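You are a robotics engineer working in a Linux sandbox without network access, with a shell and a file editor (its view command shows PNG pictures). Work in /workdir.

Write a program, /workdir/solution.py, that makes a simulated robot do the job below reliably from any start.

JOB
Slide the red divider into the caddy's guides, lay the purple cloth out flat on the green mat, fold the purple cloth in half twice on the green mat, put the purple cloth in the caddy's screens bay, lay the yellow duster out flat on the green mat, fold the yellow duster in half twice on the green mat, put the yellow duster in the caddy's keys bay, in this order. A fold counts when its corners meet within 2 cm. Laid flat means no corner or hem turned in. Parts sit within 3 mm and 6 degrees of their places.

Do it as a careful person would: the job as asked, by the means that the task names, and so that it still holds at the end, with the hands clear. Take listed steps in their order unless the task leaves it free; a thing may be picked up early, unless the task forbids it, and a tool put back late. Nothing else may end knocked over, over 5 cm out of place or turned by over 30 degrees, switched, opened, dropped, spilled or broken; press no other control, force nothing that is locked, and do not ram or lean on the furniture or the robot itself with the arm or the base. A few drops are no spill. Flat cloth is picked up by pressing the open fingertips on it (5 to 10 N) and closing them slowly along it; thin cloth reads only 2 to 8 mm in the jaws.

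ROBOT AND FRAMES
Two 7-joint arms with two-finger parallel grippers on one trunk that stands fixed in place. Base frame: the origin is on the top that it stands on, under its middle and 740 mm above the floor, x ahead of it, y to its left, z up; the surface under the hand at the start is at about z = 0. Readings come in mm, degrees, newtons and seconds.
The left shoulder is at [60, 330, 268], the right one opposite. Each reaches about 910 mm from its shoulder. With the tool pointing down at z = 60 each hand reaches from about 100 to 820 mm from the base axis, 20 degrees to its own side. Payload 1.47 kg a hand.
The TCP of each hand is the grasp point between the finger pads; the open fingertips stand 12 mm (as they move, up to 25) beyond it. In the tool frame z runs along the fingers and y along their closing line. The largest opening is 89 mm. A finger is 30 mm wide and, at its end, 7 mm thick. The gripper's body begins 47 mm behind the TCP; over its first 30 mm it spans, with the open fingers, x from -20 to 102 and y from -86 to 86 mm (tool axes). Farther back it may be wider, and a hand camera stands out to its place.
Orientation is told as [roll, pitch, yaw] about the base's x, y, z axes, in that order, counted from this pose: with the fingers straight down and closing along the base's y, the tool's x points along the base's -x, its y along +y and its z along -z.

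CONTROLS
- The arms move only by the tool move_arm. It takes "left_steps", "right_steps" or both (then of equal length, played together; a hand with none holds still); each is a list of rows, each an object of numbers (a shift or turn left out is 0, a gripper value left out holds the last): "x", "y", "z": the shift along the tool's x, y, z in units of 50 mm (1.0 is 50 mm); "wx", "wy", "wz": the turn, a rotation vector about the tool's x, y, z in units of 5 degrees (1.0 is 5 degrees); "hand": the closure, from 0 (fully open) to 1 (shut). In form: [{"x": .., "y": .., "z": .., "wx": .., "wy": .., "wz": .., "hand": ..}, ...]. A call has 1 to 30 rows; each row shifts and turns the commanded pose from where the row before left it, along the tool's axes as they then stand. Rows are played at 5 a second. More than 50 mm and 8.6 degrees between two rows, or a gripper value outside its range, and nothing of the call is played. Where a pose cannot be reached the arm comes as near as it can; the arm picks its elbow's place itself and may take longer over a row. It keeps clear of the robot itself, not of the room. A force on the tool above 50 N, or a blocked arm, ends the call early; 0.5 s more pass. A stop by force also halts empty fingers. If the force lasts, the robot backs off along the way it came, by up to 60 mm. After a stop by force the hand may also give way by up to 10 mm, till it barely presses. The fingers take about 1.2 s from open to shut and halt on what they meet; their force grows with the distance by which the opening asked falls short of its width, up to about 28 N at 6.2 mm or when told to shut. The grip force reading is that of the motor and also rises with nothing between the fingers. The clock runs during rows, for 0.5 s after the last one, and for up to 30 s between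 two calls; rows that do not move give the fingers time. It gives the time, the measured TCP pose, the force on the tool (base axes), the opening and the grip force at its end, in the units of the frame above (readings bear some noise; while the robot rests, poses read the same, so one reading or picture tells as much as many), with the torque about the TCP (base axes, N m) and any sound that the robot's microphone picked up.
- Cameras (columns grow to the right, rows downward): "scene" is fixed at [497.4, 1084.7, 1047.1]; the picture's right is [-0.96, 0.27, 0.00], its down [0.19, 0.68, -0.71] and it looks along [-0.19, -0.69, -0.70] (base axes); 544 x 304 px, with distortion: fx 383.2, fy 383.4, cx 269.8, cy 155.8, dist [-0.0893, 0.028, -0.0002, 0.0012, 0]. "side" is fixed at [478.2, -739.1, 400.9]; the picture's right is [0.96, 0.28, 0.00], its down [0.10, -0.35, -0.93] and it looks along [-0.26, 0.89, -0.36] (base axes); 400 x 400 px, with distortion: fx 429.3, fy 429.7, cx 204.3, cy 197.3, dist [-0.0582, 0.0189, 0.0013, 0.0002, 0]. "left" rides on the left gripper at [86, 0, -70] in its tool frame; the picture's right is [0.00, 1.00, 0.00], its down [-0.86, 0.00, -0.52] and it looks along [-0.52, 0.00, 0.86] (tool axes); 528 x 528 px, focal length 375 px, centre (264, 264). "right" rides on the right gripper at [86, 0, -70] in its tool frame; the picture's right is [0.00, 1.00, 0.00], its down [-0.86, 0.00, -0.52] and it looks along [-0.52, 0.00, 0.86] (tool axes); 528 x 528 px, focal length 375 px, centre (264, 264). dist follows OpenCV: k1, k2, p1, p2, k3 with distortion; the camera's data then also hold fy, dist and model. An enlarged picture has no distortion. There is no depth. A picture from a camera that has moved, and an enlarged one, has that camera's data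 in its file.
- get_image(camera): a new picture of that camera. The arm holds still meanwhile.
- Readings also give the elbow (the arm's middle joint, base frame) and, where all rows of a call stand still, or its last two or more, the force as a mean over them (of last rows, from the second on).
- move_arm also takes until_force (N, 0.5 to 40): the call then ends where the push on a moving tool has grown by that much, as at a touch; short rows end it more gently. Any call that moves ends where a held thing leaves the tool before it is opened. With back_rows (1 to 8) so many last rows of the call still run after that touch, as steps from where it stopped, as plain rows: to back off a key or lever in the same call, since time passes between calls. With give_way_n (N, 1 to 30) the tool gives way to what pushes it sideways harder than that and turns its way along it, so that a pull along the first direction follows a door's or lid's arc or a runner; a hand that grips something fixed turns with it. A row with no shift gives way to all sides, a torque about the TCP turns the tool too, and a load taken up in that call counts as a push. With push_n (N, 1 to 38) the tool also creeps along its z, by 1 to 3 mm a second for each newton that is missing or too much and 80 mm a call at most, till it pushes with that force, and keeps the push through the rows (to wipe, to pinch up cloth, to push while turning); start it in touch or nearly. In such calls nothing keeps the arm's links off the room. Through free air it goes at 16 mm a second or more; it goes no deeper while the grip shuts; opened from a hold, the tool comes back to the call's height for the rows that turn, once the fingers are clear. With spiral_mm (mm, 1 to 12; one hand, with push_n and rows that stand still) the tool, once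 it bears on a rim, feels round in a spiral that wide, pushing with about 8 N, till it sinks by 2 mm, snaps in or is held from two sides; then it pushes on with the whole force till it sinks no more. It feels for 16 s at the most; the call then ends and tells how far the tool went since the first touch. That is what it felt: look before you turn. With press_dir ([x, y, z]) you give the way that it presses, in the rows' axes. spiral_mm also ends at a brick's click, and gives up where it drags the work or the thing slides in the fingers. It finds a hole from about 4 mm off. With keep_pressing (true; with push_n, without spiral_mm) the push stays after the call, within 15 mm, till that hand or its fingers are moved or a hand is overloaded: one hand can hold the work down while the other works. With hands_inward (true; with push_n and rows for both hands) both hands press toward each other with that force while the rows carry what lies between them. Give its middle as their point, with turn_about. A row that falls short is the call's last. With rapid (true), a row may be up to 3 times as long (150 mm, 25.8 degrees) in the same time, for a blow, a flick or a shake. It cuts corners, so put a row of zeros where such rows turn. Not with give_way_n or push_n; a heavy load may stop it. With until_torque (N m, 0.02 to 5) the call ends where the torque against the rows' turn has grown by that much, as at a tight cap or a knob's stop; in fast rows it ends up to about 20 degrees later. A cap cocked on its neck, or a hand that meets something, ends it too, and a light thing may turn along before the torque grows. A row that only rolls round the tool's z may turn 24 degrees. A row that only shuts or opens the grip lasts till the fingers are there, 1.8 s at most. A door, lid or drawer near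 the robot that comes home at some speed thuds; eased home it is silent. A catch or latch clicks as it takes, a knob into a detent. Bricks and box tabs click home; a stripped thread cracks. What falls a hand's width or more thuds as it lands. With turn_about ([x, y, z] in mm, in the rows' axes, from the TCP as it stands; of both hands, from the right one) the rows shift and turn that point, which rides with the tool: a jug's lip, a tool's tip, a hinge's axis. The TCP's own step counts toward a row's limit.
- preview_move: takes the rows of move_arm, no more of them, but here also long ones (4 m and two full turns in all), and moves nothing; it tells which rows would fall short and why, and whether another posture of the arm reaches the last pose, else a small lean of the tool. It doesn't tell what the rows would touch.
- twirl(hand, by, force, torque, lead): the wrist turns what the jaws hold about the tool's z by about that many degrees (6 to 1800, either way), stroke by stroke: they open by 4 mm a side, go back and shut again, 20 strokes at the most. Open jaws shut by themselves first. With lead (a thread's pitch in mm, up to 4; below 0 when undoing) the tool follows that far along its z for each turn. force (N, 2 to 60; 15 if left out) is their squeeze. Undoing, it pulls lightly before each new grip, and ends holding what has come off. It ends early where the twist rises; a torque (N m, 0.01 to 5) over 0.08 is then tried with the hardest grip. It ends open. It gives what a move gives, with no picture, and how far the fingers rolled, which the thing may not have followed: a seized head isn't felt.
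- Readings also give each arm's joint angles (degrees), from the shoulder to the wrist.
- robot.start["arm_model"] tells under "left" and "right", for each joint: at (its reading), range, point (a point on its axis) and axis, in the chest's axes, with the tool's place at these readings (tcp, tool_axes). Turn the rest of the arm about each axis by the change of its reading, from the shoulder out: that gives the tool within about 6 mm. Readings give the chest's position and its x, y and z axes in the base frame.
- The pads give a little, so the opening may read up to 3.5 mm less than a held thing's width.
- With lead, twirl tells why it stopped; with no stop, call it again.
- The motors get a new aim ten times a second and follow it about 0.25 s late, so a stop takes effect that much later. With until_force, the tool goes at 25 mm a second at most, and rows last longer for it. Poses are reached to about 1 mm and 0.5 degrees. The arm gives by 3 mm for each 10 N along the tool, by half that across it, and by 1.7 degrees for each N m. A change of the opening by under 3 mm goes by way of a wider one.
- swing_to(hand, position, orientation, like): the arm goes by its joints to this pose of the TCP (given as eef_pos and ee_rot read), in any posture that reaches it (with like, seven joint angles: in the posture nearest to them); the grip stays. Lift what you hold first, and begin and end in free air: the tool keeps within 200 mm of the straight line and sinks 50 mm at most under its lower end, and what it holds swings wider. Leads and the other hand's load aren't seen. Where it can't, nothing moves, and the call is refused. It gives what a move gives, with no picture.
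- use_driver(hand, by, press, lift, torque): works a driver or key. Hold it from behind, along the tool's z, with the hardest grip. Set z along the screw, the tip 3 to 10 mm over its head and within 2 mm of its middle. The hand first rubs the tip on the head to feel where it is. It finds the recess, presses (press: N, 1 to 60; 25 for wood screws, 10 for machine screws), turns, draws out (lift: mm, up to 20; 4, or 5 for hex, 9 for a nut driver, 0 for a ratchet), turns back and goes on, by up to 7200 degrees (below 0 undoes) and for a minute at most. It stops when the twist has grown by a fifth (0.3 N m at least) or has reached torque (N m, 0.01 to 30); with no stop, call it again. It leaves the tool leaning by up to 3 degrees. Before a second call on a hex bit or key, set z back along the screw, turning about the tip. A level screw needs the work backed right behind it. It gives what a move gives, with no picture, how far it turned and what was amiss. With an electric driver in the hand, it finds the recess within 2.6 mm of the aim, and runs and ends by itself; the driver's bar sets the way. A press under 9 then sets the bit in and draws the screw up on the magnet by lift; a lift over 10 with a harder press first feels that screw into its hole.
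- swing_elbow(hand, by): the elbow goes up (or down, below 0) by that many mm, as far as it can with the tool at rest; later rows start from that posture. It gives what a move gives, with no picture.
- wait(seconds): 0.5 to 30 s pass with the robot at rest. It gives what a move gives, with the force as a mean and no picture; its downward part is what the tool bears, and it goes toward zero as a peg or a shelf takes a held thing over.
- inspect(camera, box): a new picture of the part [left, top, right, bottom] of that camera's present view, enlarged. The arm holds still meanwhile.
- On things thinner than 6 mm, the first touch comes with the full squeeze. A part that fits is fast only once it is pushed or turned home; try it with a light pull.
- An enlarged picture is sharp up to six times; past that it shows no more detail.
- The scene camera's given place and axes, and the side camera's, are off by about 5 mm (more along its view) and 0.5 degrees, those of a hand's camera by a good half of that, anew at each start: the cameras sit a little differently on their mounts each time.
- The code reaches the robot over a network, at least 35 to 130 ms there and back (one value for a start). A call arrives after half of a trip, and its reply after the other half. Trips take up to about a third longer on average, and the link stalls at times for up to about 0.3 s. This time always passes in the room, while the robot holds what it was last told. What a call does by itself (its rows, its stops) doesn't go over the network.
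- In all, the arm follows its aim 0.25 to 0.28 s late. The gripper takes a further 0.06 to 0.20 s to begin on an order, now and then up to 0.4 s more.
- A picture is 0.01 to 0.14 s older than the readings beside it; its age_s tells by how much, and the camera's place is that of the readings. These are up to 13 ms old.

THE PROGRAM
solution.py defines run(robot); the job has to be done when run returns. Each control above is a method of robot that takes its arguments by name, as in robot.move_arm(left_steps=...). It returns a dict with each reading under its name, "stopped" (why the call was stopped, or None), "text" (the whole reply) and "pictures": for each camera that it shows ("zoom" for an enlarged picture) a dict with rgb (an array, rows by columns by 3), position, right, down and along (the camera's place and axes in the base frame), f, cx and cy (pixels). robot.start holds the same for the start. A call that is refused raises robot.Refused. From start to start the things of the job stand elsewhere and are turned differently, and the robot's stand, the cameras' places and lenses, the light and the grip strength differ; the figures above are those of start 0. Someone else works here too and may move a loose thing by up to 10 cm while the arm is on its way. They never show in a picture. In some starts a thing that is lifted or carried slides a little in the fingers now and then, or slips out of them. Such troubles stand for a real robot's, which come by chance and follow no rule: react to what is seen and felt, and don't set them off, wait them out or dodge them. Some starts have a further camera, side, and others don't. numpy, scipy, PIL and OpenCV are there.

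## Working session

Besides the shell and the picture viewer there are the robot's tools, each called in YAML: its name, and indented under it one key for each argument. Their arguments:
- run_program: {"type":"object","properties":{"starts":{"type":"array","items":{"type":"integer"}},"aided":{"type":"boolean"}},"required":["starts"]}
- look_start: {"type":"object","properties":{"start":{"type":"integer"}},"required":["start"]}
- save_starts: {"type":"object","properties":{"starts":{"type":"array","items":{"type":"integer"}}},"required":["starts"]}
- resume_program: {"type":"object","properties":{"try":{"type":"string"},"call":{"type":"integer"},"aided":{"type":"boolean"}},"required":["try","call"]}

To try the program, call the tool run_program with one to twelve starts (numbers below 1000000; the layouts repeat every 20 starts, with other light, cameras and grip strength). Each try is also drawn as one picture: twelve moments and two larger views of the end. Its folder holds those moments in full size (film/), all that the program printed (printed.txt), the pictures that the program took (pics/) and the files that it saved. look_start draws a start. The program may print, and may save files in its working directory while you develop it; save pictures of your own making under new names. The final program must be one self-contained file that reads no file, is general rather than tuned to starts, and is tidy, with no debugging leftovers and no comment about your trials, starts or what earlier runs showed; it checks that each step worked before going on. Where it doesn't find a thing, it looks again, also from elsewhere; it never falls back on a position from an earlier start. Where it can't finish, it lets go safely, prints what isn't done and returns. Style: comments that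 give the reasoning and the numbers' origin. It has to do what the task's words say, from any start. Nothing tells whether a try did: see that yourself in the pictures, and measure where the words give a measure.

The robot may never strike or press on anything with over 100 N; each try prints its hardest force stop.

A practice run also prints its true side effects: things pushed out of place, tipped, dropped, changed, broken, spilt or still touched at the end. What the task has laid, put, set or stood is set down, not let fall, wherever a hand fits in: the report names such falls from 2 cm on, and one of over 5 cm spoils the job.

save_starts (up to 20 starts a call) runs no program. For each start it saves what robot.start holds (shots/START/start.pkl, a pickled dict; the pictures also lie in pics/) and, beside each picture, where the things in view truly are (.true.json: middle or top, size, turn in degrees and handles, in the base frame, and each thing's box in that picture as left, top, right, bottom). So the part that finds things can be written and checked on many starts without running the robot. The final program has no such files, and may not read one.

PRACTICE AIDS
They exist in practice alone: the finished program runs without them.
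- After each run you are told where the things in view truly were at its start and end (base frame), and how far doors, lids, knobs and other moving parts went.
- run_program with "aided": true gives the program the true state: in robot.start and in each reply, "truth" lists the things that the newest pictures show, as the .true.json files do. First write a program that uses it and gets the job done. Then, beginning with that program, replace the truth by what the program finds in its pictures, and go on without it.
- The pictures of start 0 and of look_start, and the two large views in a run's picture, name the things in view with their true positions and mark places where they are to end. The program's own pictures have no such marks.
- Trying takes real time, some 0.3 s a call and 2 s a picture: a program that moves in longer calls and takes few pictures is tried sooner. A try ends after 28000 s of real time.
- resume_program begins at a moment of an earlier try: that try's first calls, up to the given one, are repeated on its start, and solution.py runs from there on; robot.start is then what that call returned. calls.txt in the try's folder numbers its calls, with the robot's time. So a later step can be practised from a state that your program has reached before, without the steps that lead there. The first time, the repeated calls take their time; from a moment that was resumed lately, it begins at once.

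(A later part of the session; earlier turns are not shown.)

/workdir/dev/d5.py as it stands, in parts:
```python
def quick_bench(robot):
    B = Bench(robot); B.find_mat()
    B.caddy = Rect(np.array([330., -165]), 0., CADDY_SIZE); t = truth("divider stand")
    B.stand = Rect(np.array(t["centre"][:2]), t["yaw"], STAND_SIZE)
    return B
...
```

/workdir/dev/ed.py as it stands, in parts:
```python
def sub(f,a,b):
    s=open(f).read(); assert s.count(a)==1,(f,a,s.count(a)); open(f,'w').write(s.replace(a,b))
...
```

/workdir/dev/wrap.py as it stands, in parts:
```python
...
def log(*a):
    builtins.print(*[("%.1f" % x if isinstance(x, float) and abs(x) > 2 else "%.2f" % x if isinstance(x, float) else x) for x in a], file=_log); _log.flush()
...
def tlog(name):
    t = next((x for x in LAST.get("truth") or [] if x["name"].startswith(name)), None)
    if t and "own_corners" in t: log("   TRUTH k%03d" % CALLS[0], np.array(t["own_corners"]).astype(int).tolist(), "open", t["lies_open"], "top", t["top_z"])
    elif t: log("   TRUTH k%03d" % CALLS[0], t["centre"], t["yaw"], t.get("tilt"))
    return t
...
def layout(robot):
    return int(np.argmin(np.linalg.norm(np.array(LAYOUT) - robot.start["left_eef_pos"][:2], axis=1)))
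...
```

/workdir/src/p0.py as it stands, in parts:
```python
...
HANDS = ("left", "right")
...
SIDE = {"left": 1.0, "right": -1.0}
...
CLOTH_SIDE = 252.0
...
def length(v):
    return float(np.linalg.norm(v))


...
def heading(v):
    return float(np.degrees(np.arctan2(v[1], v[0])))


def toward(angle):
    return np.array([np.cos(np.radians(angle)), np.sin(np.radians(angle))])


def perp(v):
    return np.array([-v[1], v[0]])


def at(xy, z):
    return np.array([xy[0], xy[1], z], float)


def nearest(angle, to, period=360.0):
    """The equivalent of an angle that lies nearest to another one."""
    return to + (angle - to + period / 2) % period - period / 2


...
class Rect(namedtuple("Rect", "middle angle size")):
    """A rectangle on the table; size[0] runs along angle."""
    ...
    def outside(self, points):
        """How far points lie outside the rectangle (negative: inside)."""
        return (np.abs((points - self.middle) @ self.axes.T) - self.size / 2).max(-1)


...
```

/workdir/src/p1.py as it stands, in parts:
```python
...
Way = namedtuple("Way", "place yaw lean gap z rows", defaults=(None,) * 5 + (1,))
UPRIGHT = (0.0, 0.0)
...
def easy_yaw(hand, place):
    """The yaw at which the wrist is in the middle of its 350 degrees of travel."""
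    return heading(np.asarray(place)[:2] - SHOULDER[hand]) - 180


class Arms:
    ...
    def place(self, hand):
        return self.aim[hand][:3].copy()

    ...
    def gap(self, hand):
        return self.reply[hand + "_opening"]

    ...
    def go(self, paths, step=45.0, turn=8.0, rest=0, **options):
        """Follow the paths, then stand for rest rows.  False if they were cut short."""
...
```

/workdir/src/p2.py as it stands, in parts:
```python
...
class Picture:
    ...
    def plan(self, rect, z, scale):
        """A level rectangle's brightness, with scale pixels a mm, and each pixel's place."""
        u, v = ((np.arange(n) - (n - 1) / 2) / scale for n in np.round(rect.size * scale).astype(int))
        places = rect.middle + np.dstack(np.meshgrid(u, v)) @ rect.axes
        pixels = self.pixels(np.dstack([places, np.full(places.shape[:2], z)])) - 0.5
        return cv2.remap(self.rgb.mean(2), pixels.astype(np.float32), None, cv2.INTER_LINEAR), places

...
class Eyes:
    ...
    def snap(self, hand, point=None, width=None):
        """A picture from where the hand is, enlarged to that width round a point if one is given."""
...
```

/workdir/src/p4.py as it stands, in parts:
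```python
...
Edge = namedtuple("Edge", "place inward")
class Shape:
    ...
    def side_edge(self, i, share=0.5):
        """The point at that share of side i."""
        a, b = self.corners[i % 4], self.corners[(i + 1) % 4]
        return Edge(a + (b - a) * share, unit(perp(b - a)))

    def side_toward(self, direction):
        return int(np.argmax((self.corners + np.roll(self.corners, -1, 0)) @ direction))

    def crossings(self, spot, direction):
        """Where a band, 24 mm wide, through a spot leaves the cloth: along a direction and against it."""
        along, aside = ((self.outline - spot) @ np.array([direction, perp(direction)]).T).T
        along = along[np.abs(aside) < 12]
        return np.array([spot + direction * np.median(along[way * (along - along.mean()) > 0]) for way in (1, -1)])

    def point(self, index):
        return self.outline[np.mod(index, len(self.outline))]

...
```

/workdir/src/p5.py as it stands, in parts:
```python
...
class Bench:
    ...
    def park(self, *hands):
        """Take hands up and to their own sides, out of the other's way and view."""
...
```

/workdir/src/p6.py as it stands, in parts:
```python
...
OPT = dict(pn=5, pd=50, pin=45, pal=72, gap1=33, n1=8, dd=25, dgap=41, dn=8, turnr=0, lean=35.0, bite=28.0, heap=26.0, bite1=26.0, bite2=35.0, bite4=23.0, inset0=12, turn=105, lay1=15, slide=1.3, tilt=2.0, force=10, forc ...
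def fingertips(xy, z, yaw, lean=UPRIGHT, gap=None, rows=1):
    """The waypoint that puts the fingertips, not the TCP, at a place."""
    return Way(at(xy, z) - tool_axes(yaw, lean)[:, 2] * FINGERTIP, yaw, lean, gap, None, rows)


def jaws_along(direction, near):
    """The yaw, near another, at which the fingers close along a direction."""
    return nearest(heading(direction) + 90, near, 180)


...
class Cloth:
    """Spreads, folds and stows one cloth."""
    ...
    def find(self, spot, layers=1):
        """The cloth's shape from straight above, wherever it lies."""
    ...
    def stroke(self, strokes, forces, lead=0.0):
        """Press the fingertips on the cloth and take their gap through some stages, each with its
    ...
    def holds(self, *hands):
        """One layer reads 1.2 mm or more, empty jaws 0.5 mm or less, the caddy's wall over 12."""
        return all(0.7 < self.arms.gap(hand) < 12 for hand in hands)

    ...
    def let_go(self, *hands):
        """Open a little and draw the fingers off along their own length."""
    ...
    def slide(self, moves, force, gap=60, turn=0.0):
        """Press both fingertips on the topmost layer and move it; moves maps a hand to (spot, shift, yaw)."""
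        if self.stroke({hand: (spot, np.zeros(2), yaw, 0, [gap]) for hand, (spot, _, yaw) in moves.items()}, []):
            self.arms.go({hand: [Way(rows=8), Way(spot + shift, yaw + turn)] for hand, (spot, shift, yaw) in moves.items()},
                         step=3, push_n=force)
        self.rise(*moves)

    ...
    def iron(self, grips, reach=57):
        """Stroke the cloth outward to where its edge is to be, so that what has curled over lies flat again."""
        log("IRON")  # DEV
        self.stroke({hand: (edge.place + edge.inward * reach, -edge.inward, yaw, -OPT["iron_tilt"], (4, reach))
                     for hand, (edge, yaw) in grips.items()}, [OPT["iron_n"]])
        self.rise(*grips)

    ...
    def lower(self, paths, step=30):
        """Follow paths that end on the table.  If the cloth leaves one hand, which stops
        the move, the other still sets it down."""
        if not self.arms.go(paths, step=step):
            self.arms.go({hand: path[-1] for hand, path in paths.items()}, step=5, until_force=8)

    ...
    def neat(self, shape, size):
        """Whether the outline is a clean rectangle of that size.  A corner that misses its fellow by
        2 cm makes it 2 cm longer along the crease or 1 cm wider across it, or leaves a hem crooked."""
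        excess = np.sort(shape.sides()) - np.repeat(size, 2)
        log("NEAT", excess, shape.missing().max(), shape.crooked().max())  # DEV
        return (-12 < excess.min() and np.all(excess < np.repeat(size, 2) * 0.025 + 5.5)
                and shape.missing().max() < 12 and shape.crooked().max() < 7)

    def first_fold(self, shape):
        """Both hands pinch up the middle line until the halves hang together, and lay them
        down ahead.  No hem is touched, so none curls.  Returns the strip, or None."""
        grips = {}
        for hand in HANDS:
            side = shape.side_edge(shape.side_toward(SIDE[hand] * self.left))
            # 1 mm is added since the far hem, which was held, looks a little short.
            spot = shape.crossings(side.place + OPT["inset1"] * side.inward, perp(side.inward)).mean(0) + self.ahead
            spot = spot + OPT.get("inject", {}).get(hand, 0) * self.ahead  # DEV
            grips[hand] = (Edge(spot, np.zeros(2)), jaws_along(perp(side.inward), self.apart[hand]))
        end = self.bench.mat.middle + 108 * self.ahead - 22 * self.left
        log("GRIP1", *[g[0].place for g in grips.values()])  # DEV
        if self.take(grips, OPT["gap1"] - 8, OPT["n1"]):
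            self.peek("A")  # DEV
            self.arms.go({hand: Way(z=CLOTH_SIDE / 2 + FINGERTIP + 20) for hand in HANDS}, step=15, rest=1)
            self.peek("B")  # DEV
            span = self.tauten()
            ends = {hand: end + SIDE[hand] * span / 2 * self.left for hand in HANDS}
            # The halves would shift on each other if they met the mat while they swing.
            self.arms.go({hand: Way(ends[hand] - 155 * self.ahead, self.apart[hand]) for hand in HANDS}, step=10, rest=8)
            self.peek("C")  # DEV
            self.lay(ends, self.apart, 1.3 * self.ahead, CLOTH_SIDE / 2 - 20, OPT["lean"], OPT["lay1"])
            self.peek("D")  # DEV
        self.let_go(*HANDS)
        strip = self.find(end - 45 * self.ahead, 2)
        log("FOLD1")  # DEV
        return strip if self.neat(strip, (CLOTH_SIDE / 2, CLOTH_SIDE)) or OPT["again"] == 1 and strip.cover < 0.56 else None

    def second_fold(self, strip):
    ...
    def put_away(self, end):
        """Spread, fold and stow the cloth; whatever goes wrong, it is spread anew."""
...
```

```bash
cd /workdir && cat src/p5.py
```

```text
# ------------------------------------------------------------- the workplace

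class Bench:
    """What all steps share: the arms, the cameras and where the mat and caddy are."""

    def __init__(self, robot):
        self.arms = Arms(robot)
        self.eyes = Eyes(robot, self.arms)
        self.mat = self.caddy = self.stand = None

    def park(self, *hands):
        """Take hands up and to their own sides, out of the other's way and view."""
        paths = {}
        for hand in hands:
            now = self.arms.place(hand)
            spot = at(SHOULDER[hand] + (290, 190), 260)
            if length(now - spot) > 15:
                paths[hand] = [Way(z=max(now[2], 130)), Way(spot, easy_yaw(hand, spot), UPRIGHT)]
        if paths:
            self.arms.go(paths)

    def scan(self, first, gap=WIDE_OPEN, hands=HANDS):
        """Pictures of the table: of one spot first, then of all of it, from two directions."""
        spots = [np.array([x, y], float) for x in (300, 460) for y in (-330, -90, 190, 480)]
        for turn in (0, 70):
            for spot in [first] + sorted(spots, key=lambda s: length(s - first)):
                hand = "left" if spot[1] > 90 else "right"
                if hand in hands:
                    self.park(OTHER[hand])
                    yield self.eyes.look(hand, at(spot, 430), easy_yaw(hand, spot) + turn, gap=gap)

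    def sightings(self, colour, least, spot):
        """Places to look for a thing: where it is expected, then wherever a scan shows its colour."""
        yield spot
        for picture in self.scan(spot):
            for pixels in picture.blobs(colour, 15, least)[:1]:
                yield picture.on_level(pixels, 15).mean(0)

    @staticmethod
    def reaches(hand, spot):
        return NEAREST_REACH < length(spot - SHOULDER[hand]) < 700

    def hand_for(self, spot):
        """The hand to work at a spot, with the other one parked."""
        hand = "left" if spot[1] > 0 and (self.reaches("left", spot) or not self.reaches("right", spot)) else "right"
        self.park(OTHER[hand])
        return hand

    def bay(self, end):
        """The half of the caddy at one end: -1 for SCREENS, 1 for KEYS."""
        return Rect(self.caddy.middle + end * CADDY_SIZE[0] / 4 * self.caddy.axes[0], self.caddy.angle, CADDY_SIZE / (2, 1))

    def room(self, spots):
        """How far spots are from the caddy's walls, the divider and the divider's stand."""
        walls = self.caddy.outside(spots)
        divider = self.caddy._replace(size=CADDY_SIZE * (0, 1)).outside(spots)
        return np.min([np.abs(walls), divider, self.stand.outside(spots)], 0)

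    def free(self, spot):
        return self.room(spot) > 28

    def free_spot(self, shape):
        """Where to take a cloth whose edges are all too near to something."""
        spots = (shape.middle + np.linspace(0, 0.8, 5)[:, None, None] * (shape.outline[::10] - shape.middle)).reshape(-1, 2)
        spot = spots[np.argmax(self.room(spots))]
        if self.room(spot) < 40:
            raise Unfinished("there is no room for the fingers at the cloth")
        return Edge(spot + 14 * self.mat.axes[1], -self.mat.axes[1])

    def glimpse(self, colour, least, otherwise, hands=HANDS):
        """Where the pictures of the start show a colour within these hands' reach, as a first spot to look at."""
        for camera in ("left", "right", "scene", "side"):
            if camera in self.arms.robot.start["pictures"]:
                picture = Picture(self.arms.robot.start["pictures"][camera])
                for pixels in picture.blobs(colour, 15, least):
                    spot = picture.on_level(pixels, 15).mean(0)
                    if any(length(spot - SHOULDER[hand]) < 650 for hand in hands):
                        return spot
        return np.array(otherwise, float)

    def find_mat(self):
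        for picture in self.scan(self.glimpse("green", 60000, (350, 100))):
            for pixels in picture.blobs("green", MAT_TOP, 50000)[:1]:
                spot, seen = Rect.around(picture.on_level(pixels, MAT_TOP)).middle, []
                for hand in HANDS:
                    self.park(OTHER[hand])
                    seen.append(self.eyes.calibrate(hand, spot))
                if all(seen):
                    self.mat = Rect(seen[0].middle, nearest(seen[0].angle, 0, 90), seen[0].size)
                    return
        raise Unfinished("the green mat is not to be seen")

    def find_caddy(self, spot):
        """Find the empty caddy by its labels, then exactly by its guides.  The right hand keeps its grip."""
        for picture in self.scan(spot, None, ["right"]):
            rough = caddy_by_labels(picture)
            if rough is None:
                continue
            self.eyes.go_to("right", at(rough.middle, 260), nearest(rough.angle, -150, 180), gap=None)
            ends = []
            for outward in (rough.angle + 90, rough.angle - 90):
                near = rough.middle + toward(outward) * GUIDE_SPAN / 2
                ends.append(guide_near(self.eyes.snap("right", at(near, GUIDE_TOP), 70), near, outward))
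            if all(end is not None for end in ends) and abs(length(ends[0] - ends[1]) - GUIDE_SPAN) < 3:
                self.caddy = Rect(np.mean(ends, 0), heading(ends[0] - ends[1]) - 90, CADDY_SIZE)
                log("CADDY", self.caddy)  # DEV
                return True
        return False

    def track_caddy(self):
        """Find the caddy again by the divider in it, since a cloth may cover a label."""
        for picture in itertools.chain([self.eyes.snap("right")], self.scan(self.caddy.middle, None, ["right"])):
            for pixels in picture.blobs("red", 30, 600)[:1]:
                rough = Rect.around(picture.on_level(pixels, 30))
                pose = fit_divider([picture], [standing(self.caddy.middle, self.caddy.angle + 90),
                                               standing(rough.middle, rough.angle)], (0, 1, 5))
                if pose:
                    self.caddy = Rect(pose[0][:2], nearest(heading(pose[1][:, 1]), self.caddy.angle, 180), CADDY_SIZE)
                    return True
        return False


# ---------------------------------------------------------------- the divider

class Divider:
    """Takes the divider by its tab and slides it into the guides."""

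    HAND = "right"
    GRIP = 52.0  # TCP over the lower edge: the pads still cover the tab if it slides a little
    CARRY = CADDY_RIM + GRIP + 22  # clear of the rim even then

    def __init__(self, bench):
        self.bench, self.arms, self.eyes = bench, bench.arms, bench.eyes

    def find(self, spot):
        """The divider's pose from three views, and the first of them, which is from high above."""
        for place in self.bench.sightings("red", 600, spot):
            self.bench.park(OTHER[self.HAND])
            views = [self.eyes.look(self.HAND, at(place, 400))]
            for pixels in views[0].blobs("red", 30, 600)[:1]:
                rough = Rect.around(views[0].on_level(pixels, 30))
                yaw = nearest(rough.angle, easy_yaw(self.HAND, rough.middle), 180)
                views += [self.eyes.look(self.HAND, at(rough.middle + rough.axes[1] * aside, 270), yaw)
                          for aside in (-70, 70)]
                guess = [standing(rough.middle, rough.angle)]
                pose = fit_divider(views, guess, (0, 1, 2, 4, 5)) or fit_divider(views, guess)
                tlog("red divider")  # DEV
                if pose:
                    return *pose, views[0]
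        raise Unfinished("the red divider is not to be seen")

    @staticmethod
    def seated(place, axes, caddy):
        """Beside the ribs it would be 7 mm off the middle, on top of them 40 mm too high."""
        return (length(place[:2] - caddy.middle) < 3.5 and abs(place[2] - CADDY_FLOOR) < 5
                and abs(axes[:2, 0] @ caddy.axes[1]) > np.cos(np.radians(2.2)))

    def held(self):
        return 8 < self.arms.gap(self.HAND) < 15

    def let_go(self):
        self.arms.go({self.HAND: [Way(gap=40), Way(z=150)]})

    def pick(self, place, axes):
        hand, arms = self.HAND, self.arms
        yaw, lean = yaw_and_lean(axes @ TOOL_DOWN)
        yaw = nearest(yaw, easy_yaw(hand, place), 180)
        grip = place + axes[:, 2] * self.GRIP
        arms.go({hand: Way(grip + 60 * axes[:, 2], yaw, lean if length(lean) > 3 else UPRIGHT, 40)}, rest=2)
        # It may have been moved while the hand was on its way.
        picture = self.eyes.snap(hand)
        blobs = picture.blobs("red", 30, 300)
        if not blobs or np.percentile(np.abs(off_divider(picture, blobs[0], place, axes)), 95) > 3:
            return False
        if arms.go({hand: Way(grip)}, step=10, until_force=6):
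            arms.go({hand: Way(gap=0)}, rest=1)
            if self.held():
                arms.go({hand: [Way(z=max(self.CARRY, grip[2] + 20)), Way(lean=UPRIGHT)]}, step=12)
        if not self.held():
            self.let_go()
        return self.held()

    def sight(self):
        """Carry it to the caddy.  Returns the hand's spot and yaw that put it over the slots, or None.
        The camera is straight over one end of the plate; with the plate a little to one side,
        the same picture shows that end and its guide, so the camera's own errors cancel."""
        hand, arms, bench = self.HAND, self.arms, self.bench
        for _ in range(3):
            caddy = bench.caddy
            yaw = nearest(caddy.angle + 90, easy_yaw(hand, caddy.middle), 180)
            outward = -toward(yaw)
            arms.go({hand: Way(at(caddy.middle + 13 * perp(outward), self.CARRY), yaw, UPRIGHT)}, step=20, rest=2)
            if not self.held():
                break
            near = caddy.middle + outward * GUIDE_SPAN / 2
            picture = self.eyes.snap(hand, at(near + 7 * perp(outward), GUIDE_TOP), 80)
            tlog("red divider")  # DEV
            guide = guide_near(picture, near, heading(outward))
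            levels = self.CARRY - self.GRIP + np.array([0, DIVIDER_PLATE[1, 2]])
            blobs = picture.blobs("red", levels[1], 30)
            labels = caddy_by_labels(self.eyes.snap(hand)) or caddy
            if blobs and guide is not None and length(guide - near) < 5 and abs(nearest(labels.angle - caddy.angle, 0)) < 1.5:
                # The outline is partly the upper edge's and partly the lower one's, so the plate
                # is what it covers on both levels.  Blur makes it 0.4 mm too long.
                edges = [picture.on_level(blobs[0], z) @ np.array([outward, perp(outward)]).T for z in levels]
                edges = [edge[edge[:, 0] > edge[:, 0].max() - 6] for edge in edges]
                low, high = np.max([e.min(0) for e in edges], 0), np.min([e.max(0) for e in edges], 0)
                end = outward * (high[0] - 0.4) + perp(outward) * (low[1] + high[1]) / 2
                now = arms.measured(hand)
                reach = turned([0, 0, yaw - now[3]])[:2, :2] @ (end - now[:2])
                log("SIGHT", guide + outward * (DIVIDER_PLATE[1, 0] - GUIDE_SPAN) / 2 - reach, reach)  # DEV
                return guide + outward * (DIVIDER_PLATE[1, 0] - GUIDE_SPAN) / 2 - reach, yaw
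            if not bench.find_caddy(caddy.middle):
                break
        return None

    def insert(self):
        """Lower it into the guides.  They leave 1 mm of play, so if it meets a rib or the rim it is
        tried again, swung a little about the end that was sighted or shifted along its length."""
        hand, arms = self.HAND, self.arms
        home = Way(z=CADDY_FLOOR + self.GRIP - 5)
        for stray in (1.0, 1.0, 1.8):
            aim = self.sight()
            if aim is None:
                break
            spot, yaw = aim
            for swing, along in stray * np.array([(0, 0), (0, -1.1), (0, 1.1), (0.5, 0), (-0.5, 0)]):
                arms.settle(hand, spot + toward(yaw + swing) * (GUIDE_SPAN / 2 + along) - toward(yaw) * GUIDE_SPAN / 2, yaw + swing)
                arms.go({hand: home}, step=4, until_force=3)
                height = arms.place(hand)[2]
                log("PROBE", swing, along, height - self.GRIP)  # DEV
                if height - self.GRIP < GUIDE_TOP - 12:
                    # Both ends are in; the guides lead it the rest of the way.
                    arms.go({hand: home}, step=2, until_force=6)
                    return True
                arms.go({hand: Way(z=height + 5)})
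            arms.go({hand: Way(z=self.CARRY)})
        return False

    def fit(self):
        bench, arms = self.bench, self.arms
        spot = bench.glimpse("red", 600, bench.mat.middle - (0, 250), [self.HAND])
        if not bench.find_caddy(spot - (0, 100)):
            raise Unfinished("the caddy and its guides are not to be seen")
        for _ in range(6):
            place, axes, view = self.find(spot)
            bench.stand = bench.stand or Rect(place[:2], heading(axes[:, 0]), STAND_SIZE)
            caddy = caddy_by_labels(view) or bench.caddy
            if self.seated(place, axes, caddy):
                bench.caddy = caddy
                return
            spot = place[:2]
            if not self.pick(place, axes):
                continue
            taken = Way(arms.place(self.HAND), arms.yaw(self.HAND), UPRIGHT)
            if not self.insert() and self.held():
                # Put it back, to take it anew.
                arms.go({self.HAND: taken}, step=20)
                arms.settle(self.HAND, spot, taken.yaw)
                arms.go({self.HAND: Way(z=self.GRIP)}, step=4, until_force=4)
            self.let_go()
            spot = arms.place(self.HAND)[:2]
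        raise Unfinished("the divider does not sit in the guides")
```

```bash
cd /workdir && cat dev/q.py; echo -----; cat dev/b7.py; echo -----; cat dev/b9.py; echo -----; cat dev/build.sh; echo ----; cat dev/f1d.py; echo ----; cat dev/ly2.py; echo ---; cat dev/b5.py
```

```text
def quick_bench(robot):
    B = Bench(robot); B.find_mat()
    B.caddy = Rect(np.array([330., -165]), 0., CADDY_SIZE); t = truth("divider stand")
    B.stand = Rect(np.array(t["centre"][:2]), t["yaw"], STAND_SIZE)
    return B
def nth():
    x = truth("divider stand")["centre"][0]
    return int(np.argmin(np.abs(np.array([303, 203, 270, 307, 227, 286, 260, 314, 296, 292]) - x)))
def tcloth(C): return truth(C.colour + (" cloth" if C.colour == "purple" else " duster"))
-----
def dev_run(robot):
    n = layout(robot) % 12
    B = quick_bench(robot); B.track_caddy = lambda: B.eyes.snap("right")
    colour, end = ("yellow", 1) if n < 7 else ("purple", -1)
    o = dict(pn=(4, 7)[n % 2], lead4=(2, 8)[n // 2 % 2])
    OPT.update(o, tries=6); log("OPT", *o.values())
    Cloth(B, colour, colour).put_away(end); log("DONE")
-----
def dev_run(robot):
    n = layout(robot) % 12
    B = quick_bench(robot); B.track_caddy = lambda: B.eyes.snap("right")
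    colour, end = ("yellow", 1) if n < 6 else ("purple", -1)
    o = dict(inject={HANDS[n // 2 % 2]: (-12.6, 12.6)[n % 2]}, sn=(3, 6, 4.5)[n // 4], lead4=5)
    OPT.update(o, tries=8, peek=0); log("OPT", *o.values())
    C = Cloth(B, colour, colour)
    s = C.spread(B.glimpse(colour, 4000, C.home))
    c = np.array(tcloth(C)["own_corners"]); o = [int(np.argmax((c - c.mean(0))[:, :2] @ v)) for v in ((-1, 1), (1, 1), (-1, -1), (1, -1))]
    log("ORDER", o)
    corners = lambda: np.array(tcloth(C)["own_corners"])[o][:, :2]
    strip = C.first_fold(s)
    for _ in range(2):
        c = corners(); top, low = c[[0, 2]], c[[1, 3]]
        if np.linalg.norm(top - low, axis=1).max() < 9: break
        def spots(q):
            u = unit(q[0] - q[1]); v = -perp(u)
            return {"left": q[0] - 32 * u + 52 * v, "right": q[1] + 32 * u + 52 * v}, heading(v)
        (a, ha), (b, hb) = spots(top), spots(low)
        C.slide({h: (a[h], b[h] - a[h], jaws_along(toward(ha), C.apart[h])) for h in HANDS}, OPT["sn"], 60, hb - ha)
        strip = C.find(strip.middle, 2); log("FOLD1")
    packet = C.second_fold(strip)
    C.stow(packet, end)
    for _ in range(2):
        c = corners(); shift = c[:3].mean(0) - c[3]
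        if length(shift) < 6: break
        spot = c[3] + (35, -45)
        C.slide({"right": (spot, shift, jaws_along(C.ahead, B.arms.yaw("right")))}, OPT["sn"], 30)
        C.find(B.bay(end).middle, 4); log("STOWED 0")
    log("DONE")
-----
#!/bin/bash
cd /workdir; cat src/p*.py dev/wrap.py dev/$1.py > solution.py; python3 -c "import ast;ast.parse(open('solution.py').read())"; date
python3 dev/lint.py
----
import sys; sys.path.insert(0,'/workdir/dev')
from stages import *
rows=[]
for run in sys.argv[1:]:
  for d in sorted(glob.glob('/workdir/runs/%s_*'%run),key=lambda d:int(d.split('start')[1])):
    c=None;o=None
    for l in open(d+'/log.txt'):
        if 'TRUTH' in l and '[[' in l: c=np.array(eval(re.search(r"\[\[.*\]\]",l).group(0)))
        m=re.match(r"SHAPE (k\d+) cover",l)
        if m: k=m.group(1)
        if l.startswith('GRIP1'): m=c.mean(0); o=[int(np.argmax((c-m)[:,:2]@v)) for v in ((-1,1),(1,1),(-1,-1),(1,-1))]
        if l.startswith('FOLD1') and o:
            p=load(d+'/'+k+'.pkl')
            sh=max([Shape(p,b[0],6) for col in ('yellow','purple') for b in [p.blobs(col,6,4000)] if b],key=lambda s:s.cover)
            if sh.cover>0.7: continue
            far=sh.side_edge(sh.side_toward(np.array([1,0]))); out=''
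            mid=sh.crossings(far.place+40*far.inward,perp(far.inward)).mean(0)
            for s,t in ((1,c[o][0]-c[o][1]),(-1,c[o][2]-c[o][3])):
                hem,fold=sh.crossings(mid-s*94*perp(far.inward),far.inward); L=length(hem-fold)
                im,_=p.plan(Rect(hem-35*far.inward,heading(-far.inward),np.array([64,36])),6,2)
                best=0,0
                prof=np.log(im.mean(0)); st=-gaussian_filter1d(prof,3,order=3)*3**3*2.5*100
                st2=(prof[8:]-prof[:-8])*100
                out+=' | true %4d,%3d  2a %5.1f step %4.1f at %2d  plain %4.1f at %2d'%(t[0],t[1],2*(L-126),st[6:].max(),st[6:].argmax()/2+6,st2[2:].max(),st2[2:].argmax()/2+6)
            print(run,'%2s'%d.split('start')[1],out)
----
# layer offsets by identity: F1: near-far at left, right; F2/ST: layers 2,3,4 relative to layer 1
import re,glob,sys
import numpy as np
f=lambda v:','.join('%d'%x for x in v)
for run in sys.argv[1:]:
  for d in sorted(glob.glob('/workdir/runs/%s_*'%run),key=lambda d:int(d.split('start')[1])):
    c=None;out=''
    for l in open(d+'/log.txt'):
        if 'TRUTH' in l and '[[' in l: c=np.array(eval(re.search(r"\[\[.*\]\]",l).group(0)))
        if l.startswith('GRIP1'):
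            m=c.mean(0); o=[int(np.argmax((c-m)[:,:2]@v)) for v in ((-1,1),(1,1),(-1,-1),(1,-1))]; out+='\n     ' if out else ''
        if l.startswith('FOLD1'): q=c[o]; out+=' F1 %s %s |'%(f(q[0]-q[1]),f(q[2]-q[3]))
        if l.startswith(('FOLD2','STOWED')):
            q=c[o]; out+=' %s %s %s %s =%d|'%(l[0]+'2T'[l[0]=='S'],f(q[0]-q[1]),f(q[2]-q[1]),f(q[3]-q[1]),np.linalg.norm(q[:,None]-q,axis=2).max())
    if out: print(run+'.'+d.split('start')[1],out)
---
def dev_run(robot):
    n = layout(robot)
    B = Bench(robot); B.find_mat(); Divider(B).fit()
    for j, (colour, end) in enumerate((("purple", -1), ("yellow", 1))):
        k = n + 5 * j
        o = dict(turn=((70, 90, 105), (85, 100, 115))[j][k % 3], heap=(26., 21.)[(k // 3) % 2], taut=k % 2, flip=int(j and k % 4 < 3))
        OPT.update(o, tries=5); log("OPT", *o.values())
        Cloth(B, colour, colour).put_away(end); log("DONE")
```

```bash
cd /workdir && cp -r src old/src10 && cat > /tmp/e.py <<'EOF'
exec(open('dev/ed.py').read())
sub('src/p4.py','''    def point(self, index):''','''    def ledge(self, edge):
        """How far inside an edge the hem of an upper layer lies, or 0.  It shows as a shadow with a
        bright line behind it, which differ by 6 % or more; wrinkles and grain make under 4 %."""
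        band = self.picture.plan(Rect(edge.place + 35 * edge.inward, heading(edge.inward), np.array([64, 36])), self.z, 2)[0]
        steps = -67 * gaussian_filter1d(np.log(band.mean(0) + 1), 3, order=3)[6:]  # 67 makes a sharp step read as its height
        return 6 + steps.argmax() / 2 if steps.max() > 0.047 else 0

    def point(self, index):''')
sub('src/p6.py','''        strip = self.find(end - 45 * self.ahead, 2)
        log("FOLD1")  # DEV
        return strip if self.neat(strip, (CLOTH_SIDE / 2, CLOTH_SIDE)) or OPT["again"] == 1 and strip.cover < 0.56 else None
''','''        return self.even_out(end - 45 * self.ahead)

    def even_out(self, spot):
        """Slide the strip's upper layer until its hem lies on the lower one's.  Returns the strip, or None."""
        before = dict.fromkeys(HANDS, 0)
        for tolerance in (13, 14, 16, 18):
            strip = self.find(spot, 2)
            log("FOLD1")  # DEV
            if not 0.44 < strip.cover < 0.66:
                return None
            crease = strip.side_edge(strip.side_toward(self.ahead))
            down, along = crease.inward, perp(crease.inward)
            middle = strip.crossings(crease.place + 74 * down, along).mean(0)
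            spots, over = {hand: middle - SIDE[hand] * 94 * along for hand in HANDS}, {}
            for hand in HANDS:
                # The longer layer has half of the misfit in excess; a ledge tells that it is the lower one.
                hem, fold = strip.crossings(spots[hand], down)
                misfit, ledge = max(2 * length(hem - fold) - CLOTH_SIDE, 0), strip.ledge(Edge(hem, -down))
                over[hand] = -ledge if ledge > 9 else misfit
                if before[hand] > 0 and over[hand] > before[hand] + 10:
                    over[hand] = -misfit
            log("NOTE over", *np.round(list(over.values())))  # DEV
            if max(map(abs, over.values())) < tolerance:
                return strip if self.neat(strip, (CLOTH_SIDE / 2, CLOTH_SIDE)) or OPT["again"] == 1 else None
            twist = (over["right"] - over["left"]) / length(spots["left"] - spots["right"])
            self.slide({hand: (spots[hand] + over[hand] / 2 * down, 74 * twist * along - over[hand] * down, jaws_along(down, self.apart[hand]))
                        for hand in HANDS}, 4.5, turn=np.degrees(twist))
            before = over
        return None
''')
EOF
python3 /tmp/e.py
cat > dev/b10.py <<'EOF'
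def xstow(self, packet, end):
    arms, bench = self.arms, self.bench
    kind, share, bite, lead = OPT["st"]
    hand = "right" if kind == "thick" else "left"
    if hand == "right": bench.park("left")
    else: arms.go({"right": [Way(z=300), Way((300, -540, 300), easy_yaw("right", (300, -540)), UPRIGHT)]})
    edge = packet.side_edge(packet.side_toward(dict(thick=-self.left, far=self.ahead, left=self.left, near=-self.ahead)[kind]), share)
    yaw = jaws_along(edge.inward, easy_yaw(hand, packet.middle))
    self.stroke({hand: (edge.place + edge.inward * bite, -edge.inward, yaw, 2.0, (bite + 8, bite / 2, 0))}, (10, 6), lead)
    arms.go({hand: Way(arms.place(hand) + at(2 * edge.inward, 12), gap=0)}, step=7, rest=1)
    log("TAKE", bite, {hand: arms.gap(hand)})
    self.eyes.snap(hand, arms.place(hand) - (0, 0, 20), 150); tlog(self.colour); log("AT G k%03d" % CALLS[0])
    start = arms.place(hand)[:2]
    arms.go({hand: [fingertips(start + edge.inward * s, z, yaw) for s, z in ((10, 50), (40, 95), (60, 170))]}, step=20)
    bay = bench.bay(end)
    ways = [toward(bay.angle + a) for a in (90, -90)]
    yaws = [yaw + nearest(heading(w) - heading(-edge.inward), 0) for w in ways]
    i = int(np.argmin([abs(y - yaw) + 0.3 * abs(y - easy_yaw(hand, bay.middle)) for y in yaws])); way, yaw = ways[i], yaws[i]
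    mid = bay.middle + (share - 0.5) * 126 * perp(way)
    arms.go({hand: fingertips(mid - way * 115, 170, yaw)}, step=30, rest=4)
    self.eyes.snap(hand); tlog(self.colour); log("HANG"); log("AT H k%03d" % CALLS[0])
    if self.holds(hand):
        self.lower({hand: [fingertips(mid + way * s, z, yaw) for s, z in self.STOWING]}, 12)
    self.let_go(hand)
    packet = self.find(bay.middle, 4)
    log("STOWED", bay.outside(packet.outline).max())
    if kind in ("left", "near"):
        for sh in (0.5, 0.15, 0.85):
            e = packet.side_edge(packet.side_toward(-way), sh)
            self.iron({"right": (Edge(e.place + 126 * e.inward, -e.inward), jaws_along(way, easy_yaw("right", bay.middle)))}, 52)
        packet = self.find(bay.middle, 4)
        log("STOWED", bay.outside(packet.outline).max())
    return True
Cloth.stow = xstow
def dev_run(robot):
    n = layout(robot) % 12
    B = quick_bench(robot)
    colour, end = ("yellow", 1) if n < 7 else ("purple", -1)
    o = dict(st=[("thick", .5, 15, 16), ("thick", .33, 19, 10), ("far", .5, 23, 2), ("left", .6, 35, 2), ("left", .6, 27, 2), ("near", .4, 35, 2), ("near", .4, 27, 2),
                 ("thick", .5, 15, 16), ("thick", .33, 19, 10), ("far", .5, 26, 2), ("left", .6, 32, 2), ("near", .4, 32, 2)][n])
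    OPT.update(o, tries=8, peek=0); log("OPT", *o.values())
    Cloth(B, colour, colour).put_away(end); log("DONE")
EOF
cat dev/q.py dev/b10.py > dev/d5.py; dev/build.sh d5; cat dev/wrap.py; cat dev/sum.py
```

```text
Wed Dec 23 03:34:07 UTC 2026
attr? from_matrix 466
attr? from_matrix 185
unused ['nth', 'tcloth']
opt {'arc', 'smfirst', 'taut', 'flip', 'st', 'tilt'}

# ---- DEV wrapper
import time, pickle, builtins
np.set_printoptions(precision=1, suppress=True, linewidth=220)
_log = open("log.txt", "w"); _T0 = time.time(); _n = [0]; LAST = {}; CALLS = [0]
FIRST_PICS = {}
def log(*a):
    builtins.print(*[("%.1f" % x if isinstance(x, float) and abs(x) > 2 else "%.2f" % x if isinstance(x, float) else x) for x in a], file=_log); _log.flush()
def print(*a): log("PRINT", *a)
def log_move(A, steps, goals, options):
    r = A.reply
    log("  mv#%d" % CALLS[0], len(next(iter(steps.values()))), "t=%.1f T=%d" % (r["t"], time.time() - _T0), *["%s %s e%s F%s o%s" % (h[0], A.measured(h), A.measured(h)[:3] - goals[h][:3], np.array(r.get(h + "_mean force", r[h + "_contact_force"])), r[h + "_opening"]) for h in goals], options or "", ("STOP " + r["stopped"][:150]) if r["stopped"] else "", ("SHORT " + r["text"][:400].replace("\n", " | ") + str([r[h + "_joint angles"] for h in goals])) if not options and max(length(A.measured(h)[:3] - goals[h][:3]) for h in goals) > 12 else "", *[(k, v) for k, v in r.items() if "short" in k or "sound" in k or "heard" in k])
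def keep(hand, raw, eyes):
    pickle.dump(dict(hand=hand, raw=raw, mount=eyes.mount[hand], white=eyes.white[hand], truth=LAST.get("truth"), frame=eyes.arms.frame(hand)), open("k%03d.pkl" % CALLS[0], "wb"))
def truth(name):
    return LAST.get("all", {}).get(name)
def tlog(name):
    t = next((x for x in LAST.get("truth") or [] if x["name"].startswith(name)), None)
    if t and "own_corners" in t: log("   TRUTH k%03d" % CALLS[0], np.array(t["own_corners"]).astype(int).tolist(), "open", t["lies_open"], "top", t["top_z"])
    elif t: log("   TRUTH k%03d" % CALLS[0], t["centre"], t["yaw"], t.get("tilt"))
    return t
class Proxy:
    def __init__(self, robot):
        self._r = robot; self.start = dict(robot.start); self.Refused = robot.Refused; self._note(robot.start)
        self.start["pictures"] = dict(self.start["pictures"])
        self.resumed = robot.start.get("t", 1) > 0
        if "t" not in self.start: self.start = dict(robot.wait(seconds=0.5), pictures={})
        for h in HANDS:
            if h not in self.start["pictures"]: self.start["pictures"][h] = self.get_image(camera=h)["pictures"][h]
            FIRST_PICS[h] = self.start["pictures"][h]
    def _note(self, r):
        if r.get("truth") and r.get("pictures"):
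            LAST["truth"] = r["truth"]; LAST.setdefault("all", {}).update({x["name"]: x for x in r["truth"]})
    def __getattr__(self, name):
        def call(**kw):
            r = getattr(self._r, name)(**kw); CALLS[0] += 1; self._note(r); return r
        return call
LAYOUT = [[342.8, 519.5],[428.2, 476.9],[342.8, 509.7],[392.3, 506.8],[375.0, 519.6],[385.7, 511.6],[422.2, 481.9],[372.7, 483.8],[454.0, 471.3],[418.1, 439.2],[309.3, 476.6],[396.0, 482.5],[354.7, 452.3],[372.1, 516.8],[299.9, 387.1],[368.6, 491.9],[364.2, 527.2],[388.9, 509.4],[394.5, 505.0],[387.1, 510.8]]
def layout(robot):
    return int(np.argmin(np.linalg.norm(np.array(LAYOUT) - robot.start["left_eef_pos"][:2], axis=1)))
job = run
def run(robot):
    import traceback
    try: dev_run(Proxy(robot))
    except Exception: log("EXC", traceback.format_exc())
    log("END real", time.time() - _T0)
import sys,glob,re,numpy as np,itertools
def spread(c):
    c=np.array(c,float); return max(np.linalg.norm(a-b) for a,b in itertools.combinations(c,2))
def pairs(c):
    c=np.array(c,float); d=lambda i,j:np.linalg.norm(c[i]-c[j])
    return min(max(d(0,1),d(2,3)),max(d(0,3),d(1,2)))
for d in sorted(glob.glob('/workdir/runs/%s_*'%sys.argv[1]),key=lambda d:int(d.split('start')[1])):
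    out=[];c=None
    for l in open(d+'/log.txt'):
        l=l.strip()
        m=re.match(r"TRUTH k\d+ (\[\[.*\]\])",l)
        if m: c=eval(m.group(1))
        elif l.startswith('PROBE'): out.append('p')
        elif l.startswith('CADDY'): out.append('C')
        elif l.startswith('SIGHT'): out.append('s')
        elif l.startswith('divider fit'): out.append('f'+l.split()[2].strip('[],')) if float(l.split()[2].strip('[],'))<0.45 else 0
        elif l.startswith('DRAG'): out.append('D')
        elif l.startswith('SPAN'): out.append('S%d'%float(l.split()[1]))
        elif l.startswith('IRON'): out.append('i')
        elif l.startswith('SHIFT'): out.append('sh')
        elif l.startswith('TAKE'):
            g=eval(l[l.index('{'):])
            if min(g.values())<=0.7: out.append('x')
        elif l.startswith('FLAT'): out.append('FLAT')
        elif l.startswith('FOLD1'): out.append('F1:%d'%(pairs(c) if c else -1))
        elif l.startswith('FOLD2'): out.append('F2:%d'%(spread(c) if c else -1))
        elif l.startswith('STOWED'): out.append('ST:%d'%(spread(c) if c else -1))
        elif l.startswith('PEEK1'): out.append('(%d)'%(pairs(c) if c else -1))
        elif l.startswith('PEEK2') or l.startswith('HANG'): out.append('(%d)'%(spread(c) if c else -1))
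        elif l.startswith('OPT'): out.append(l[4:])
        elif l.startswith('LEFT'): out.append('LEFT')
        elif l.startswith('AGAIN'): out.append('AGAIN')
        elif l.startswith('NOTE'): out.append(l[5:])
        elif l.startswith('DONE') and 'mat' not in l: out.append('|')
        elif l.startswith('PRINT'): out.append(l[l.index('('):])
        elif l.startswith('EXC'): out.append('EXC')
        elif 'Error' in l: out.append(l[:100])
        elif l.startswith('END'): out.append('T%d'%float(l.split()[2]))
        elif 'STOP' in l and 'by as much' not in l: out.append('!'+l.split()[0][2:])
    print(d.split('start')[1],' '.join(out))
```

```bash
cd /workdir && sed -i 's/    OPT.update(o, tries=8, peek=0)/    OPT["inject"] = {0: dict(left=12.6), 4: dict(right=-12.6), 8: dict(left=-12.6), 10: dict(right=12.6)}.get(n, {})\n&/' dev/b10.py && cat dev/q.py dev/b10.py > dev/d5.py; dev/build.sh d5
```

```text
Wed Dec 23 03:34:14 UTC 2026
attr? from_matrix 466
attr? from_matrix 185
unused ['nth', 'tcloth']
opt {'inject', 'smfirst', 'tilt', 'st', 'taut', 'arc', 'flip'}
```

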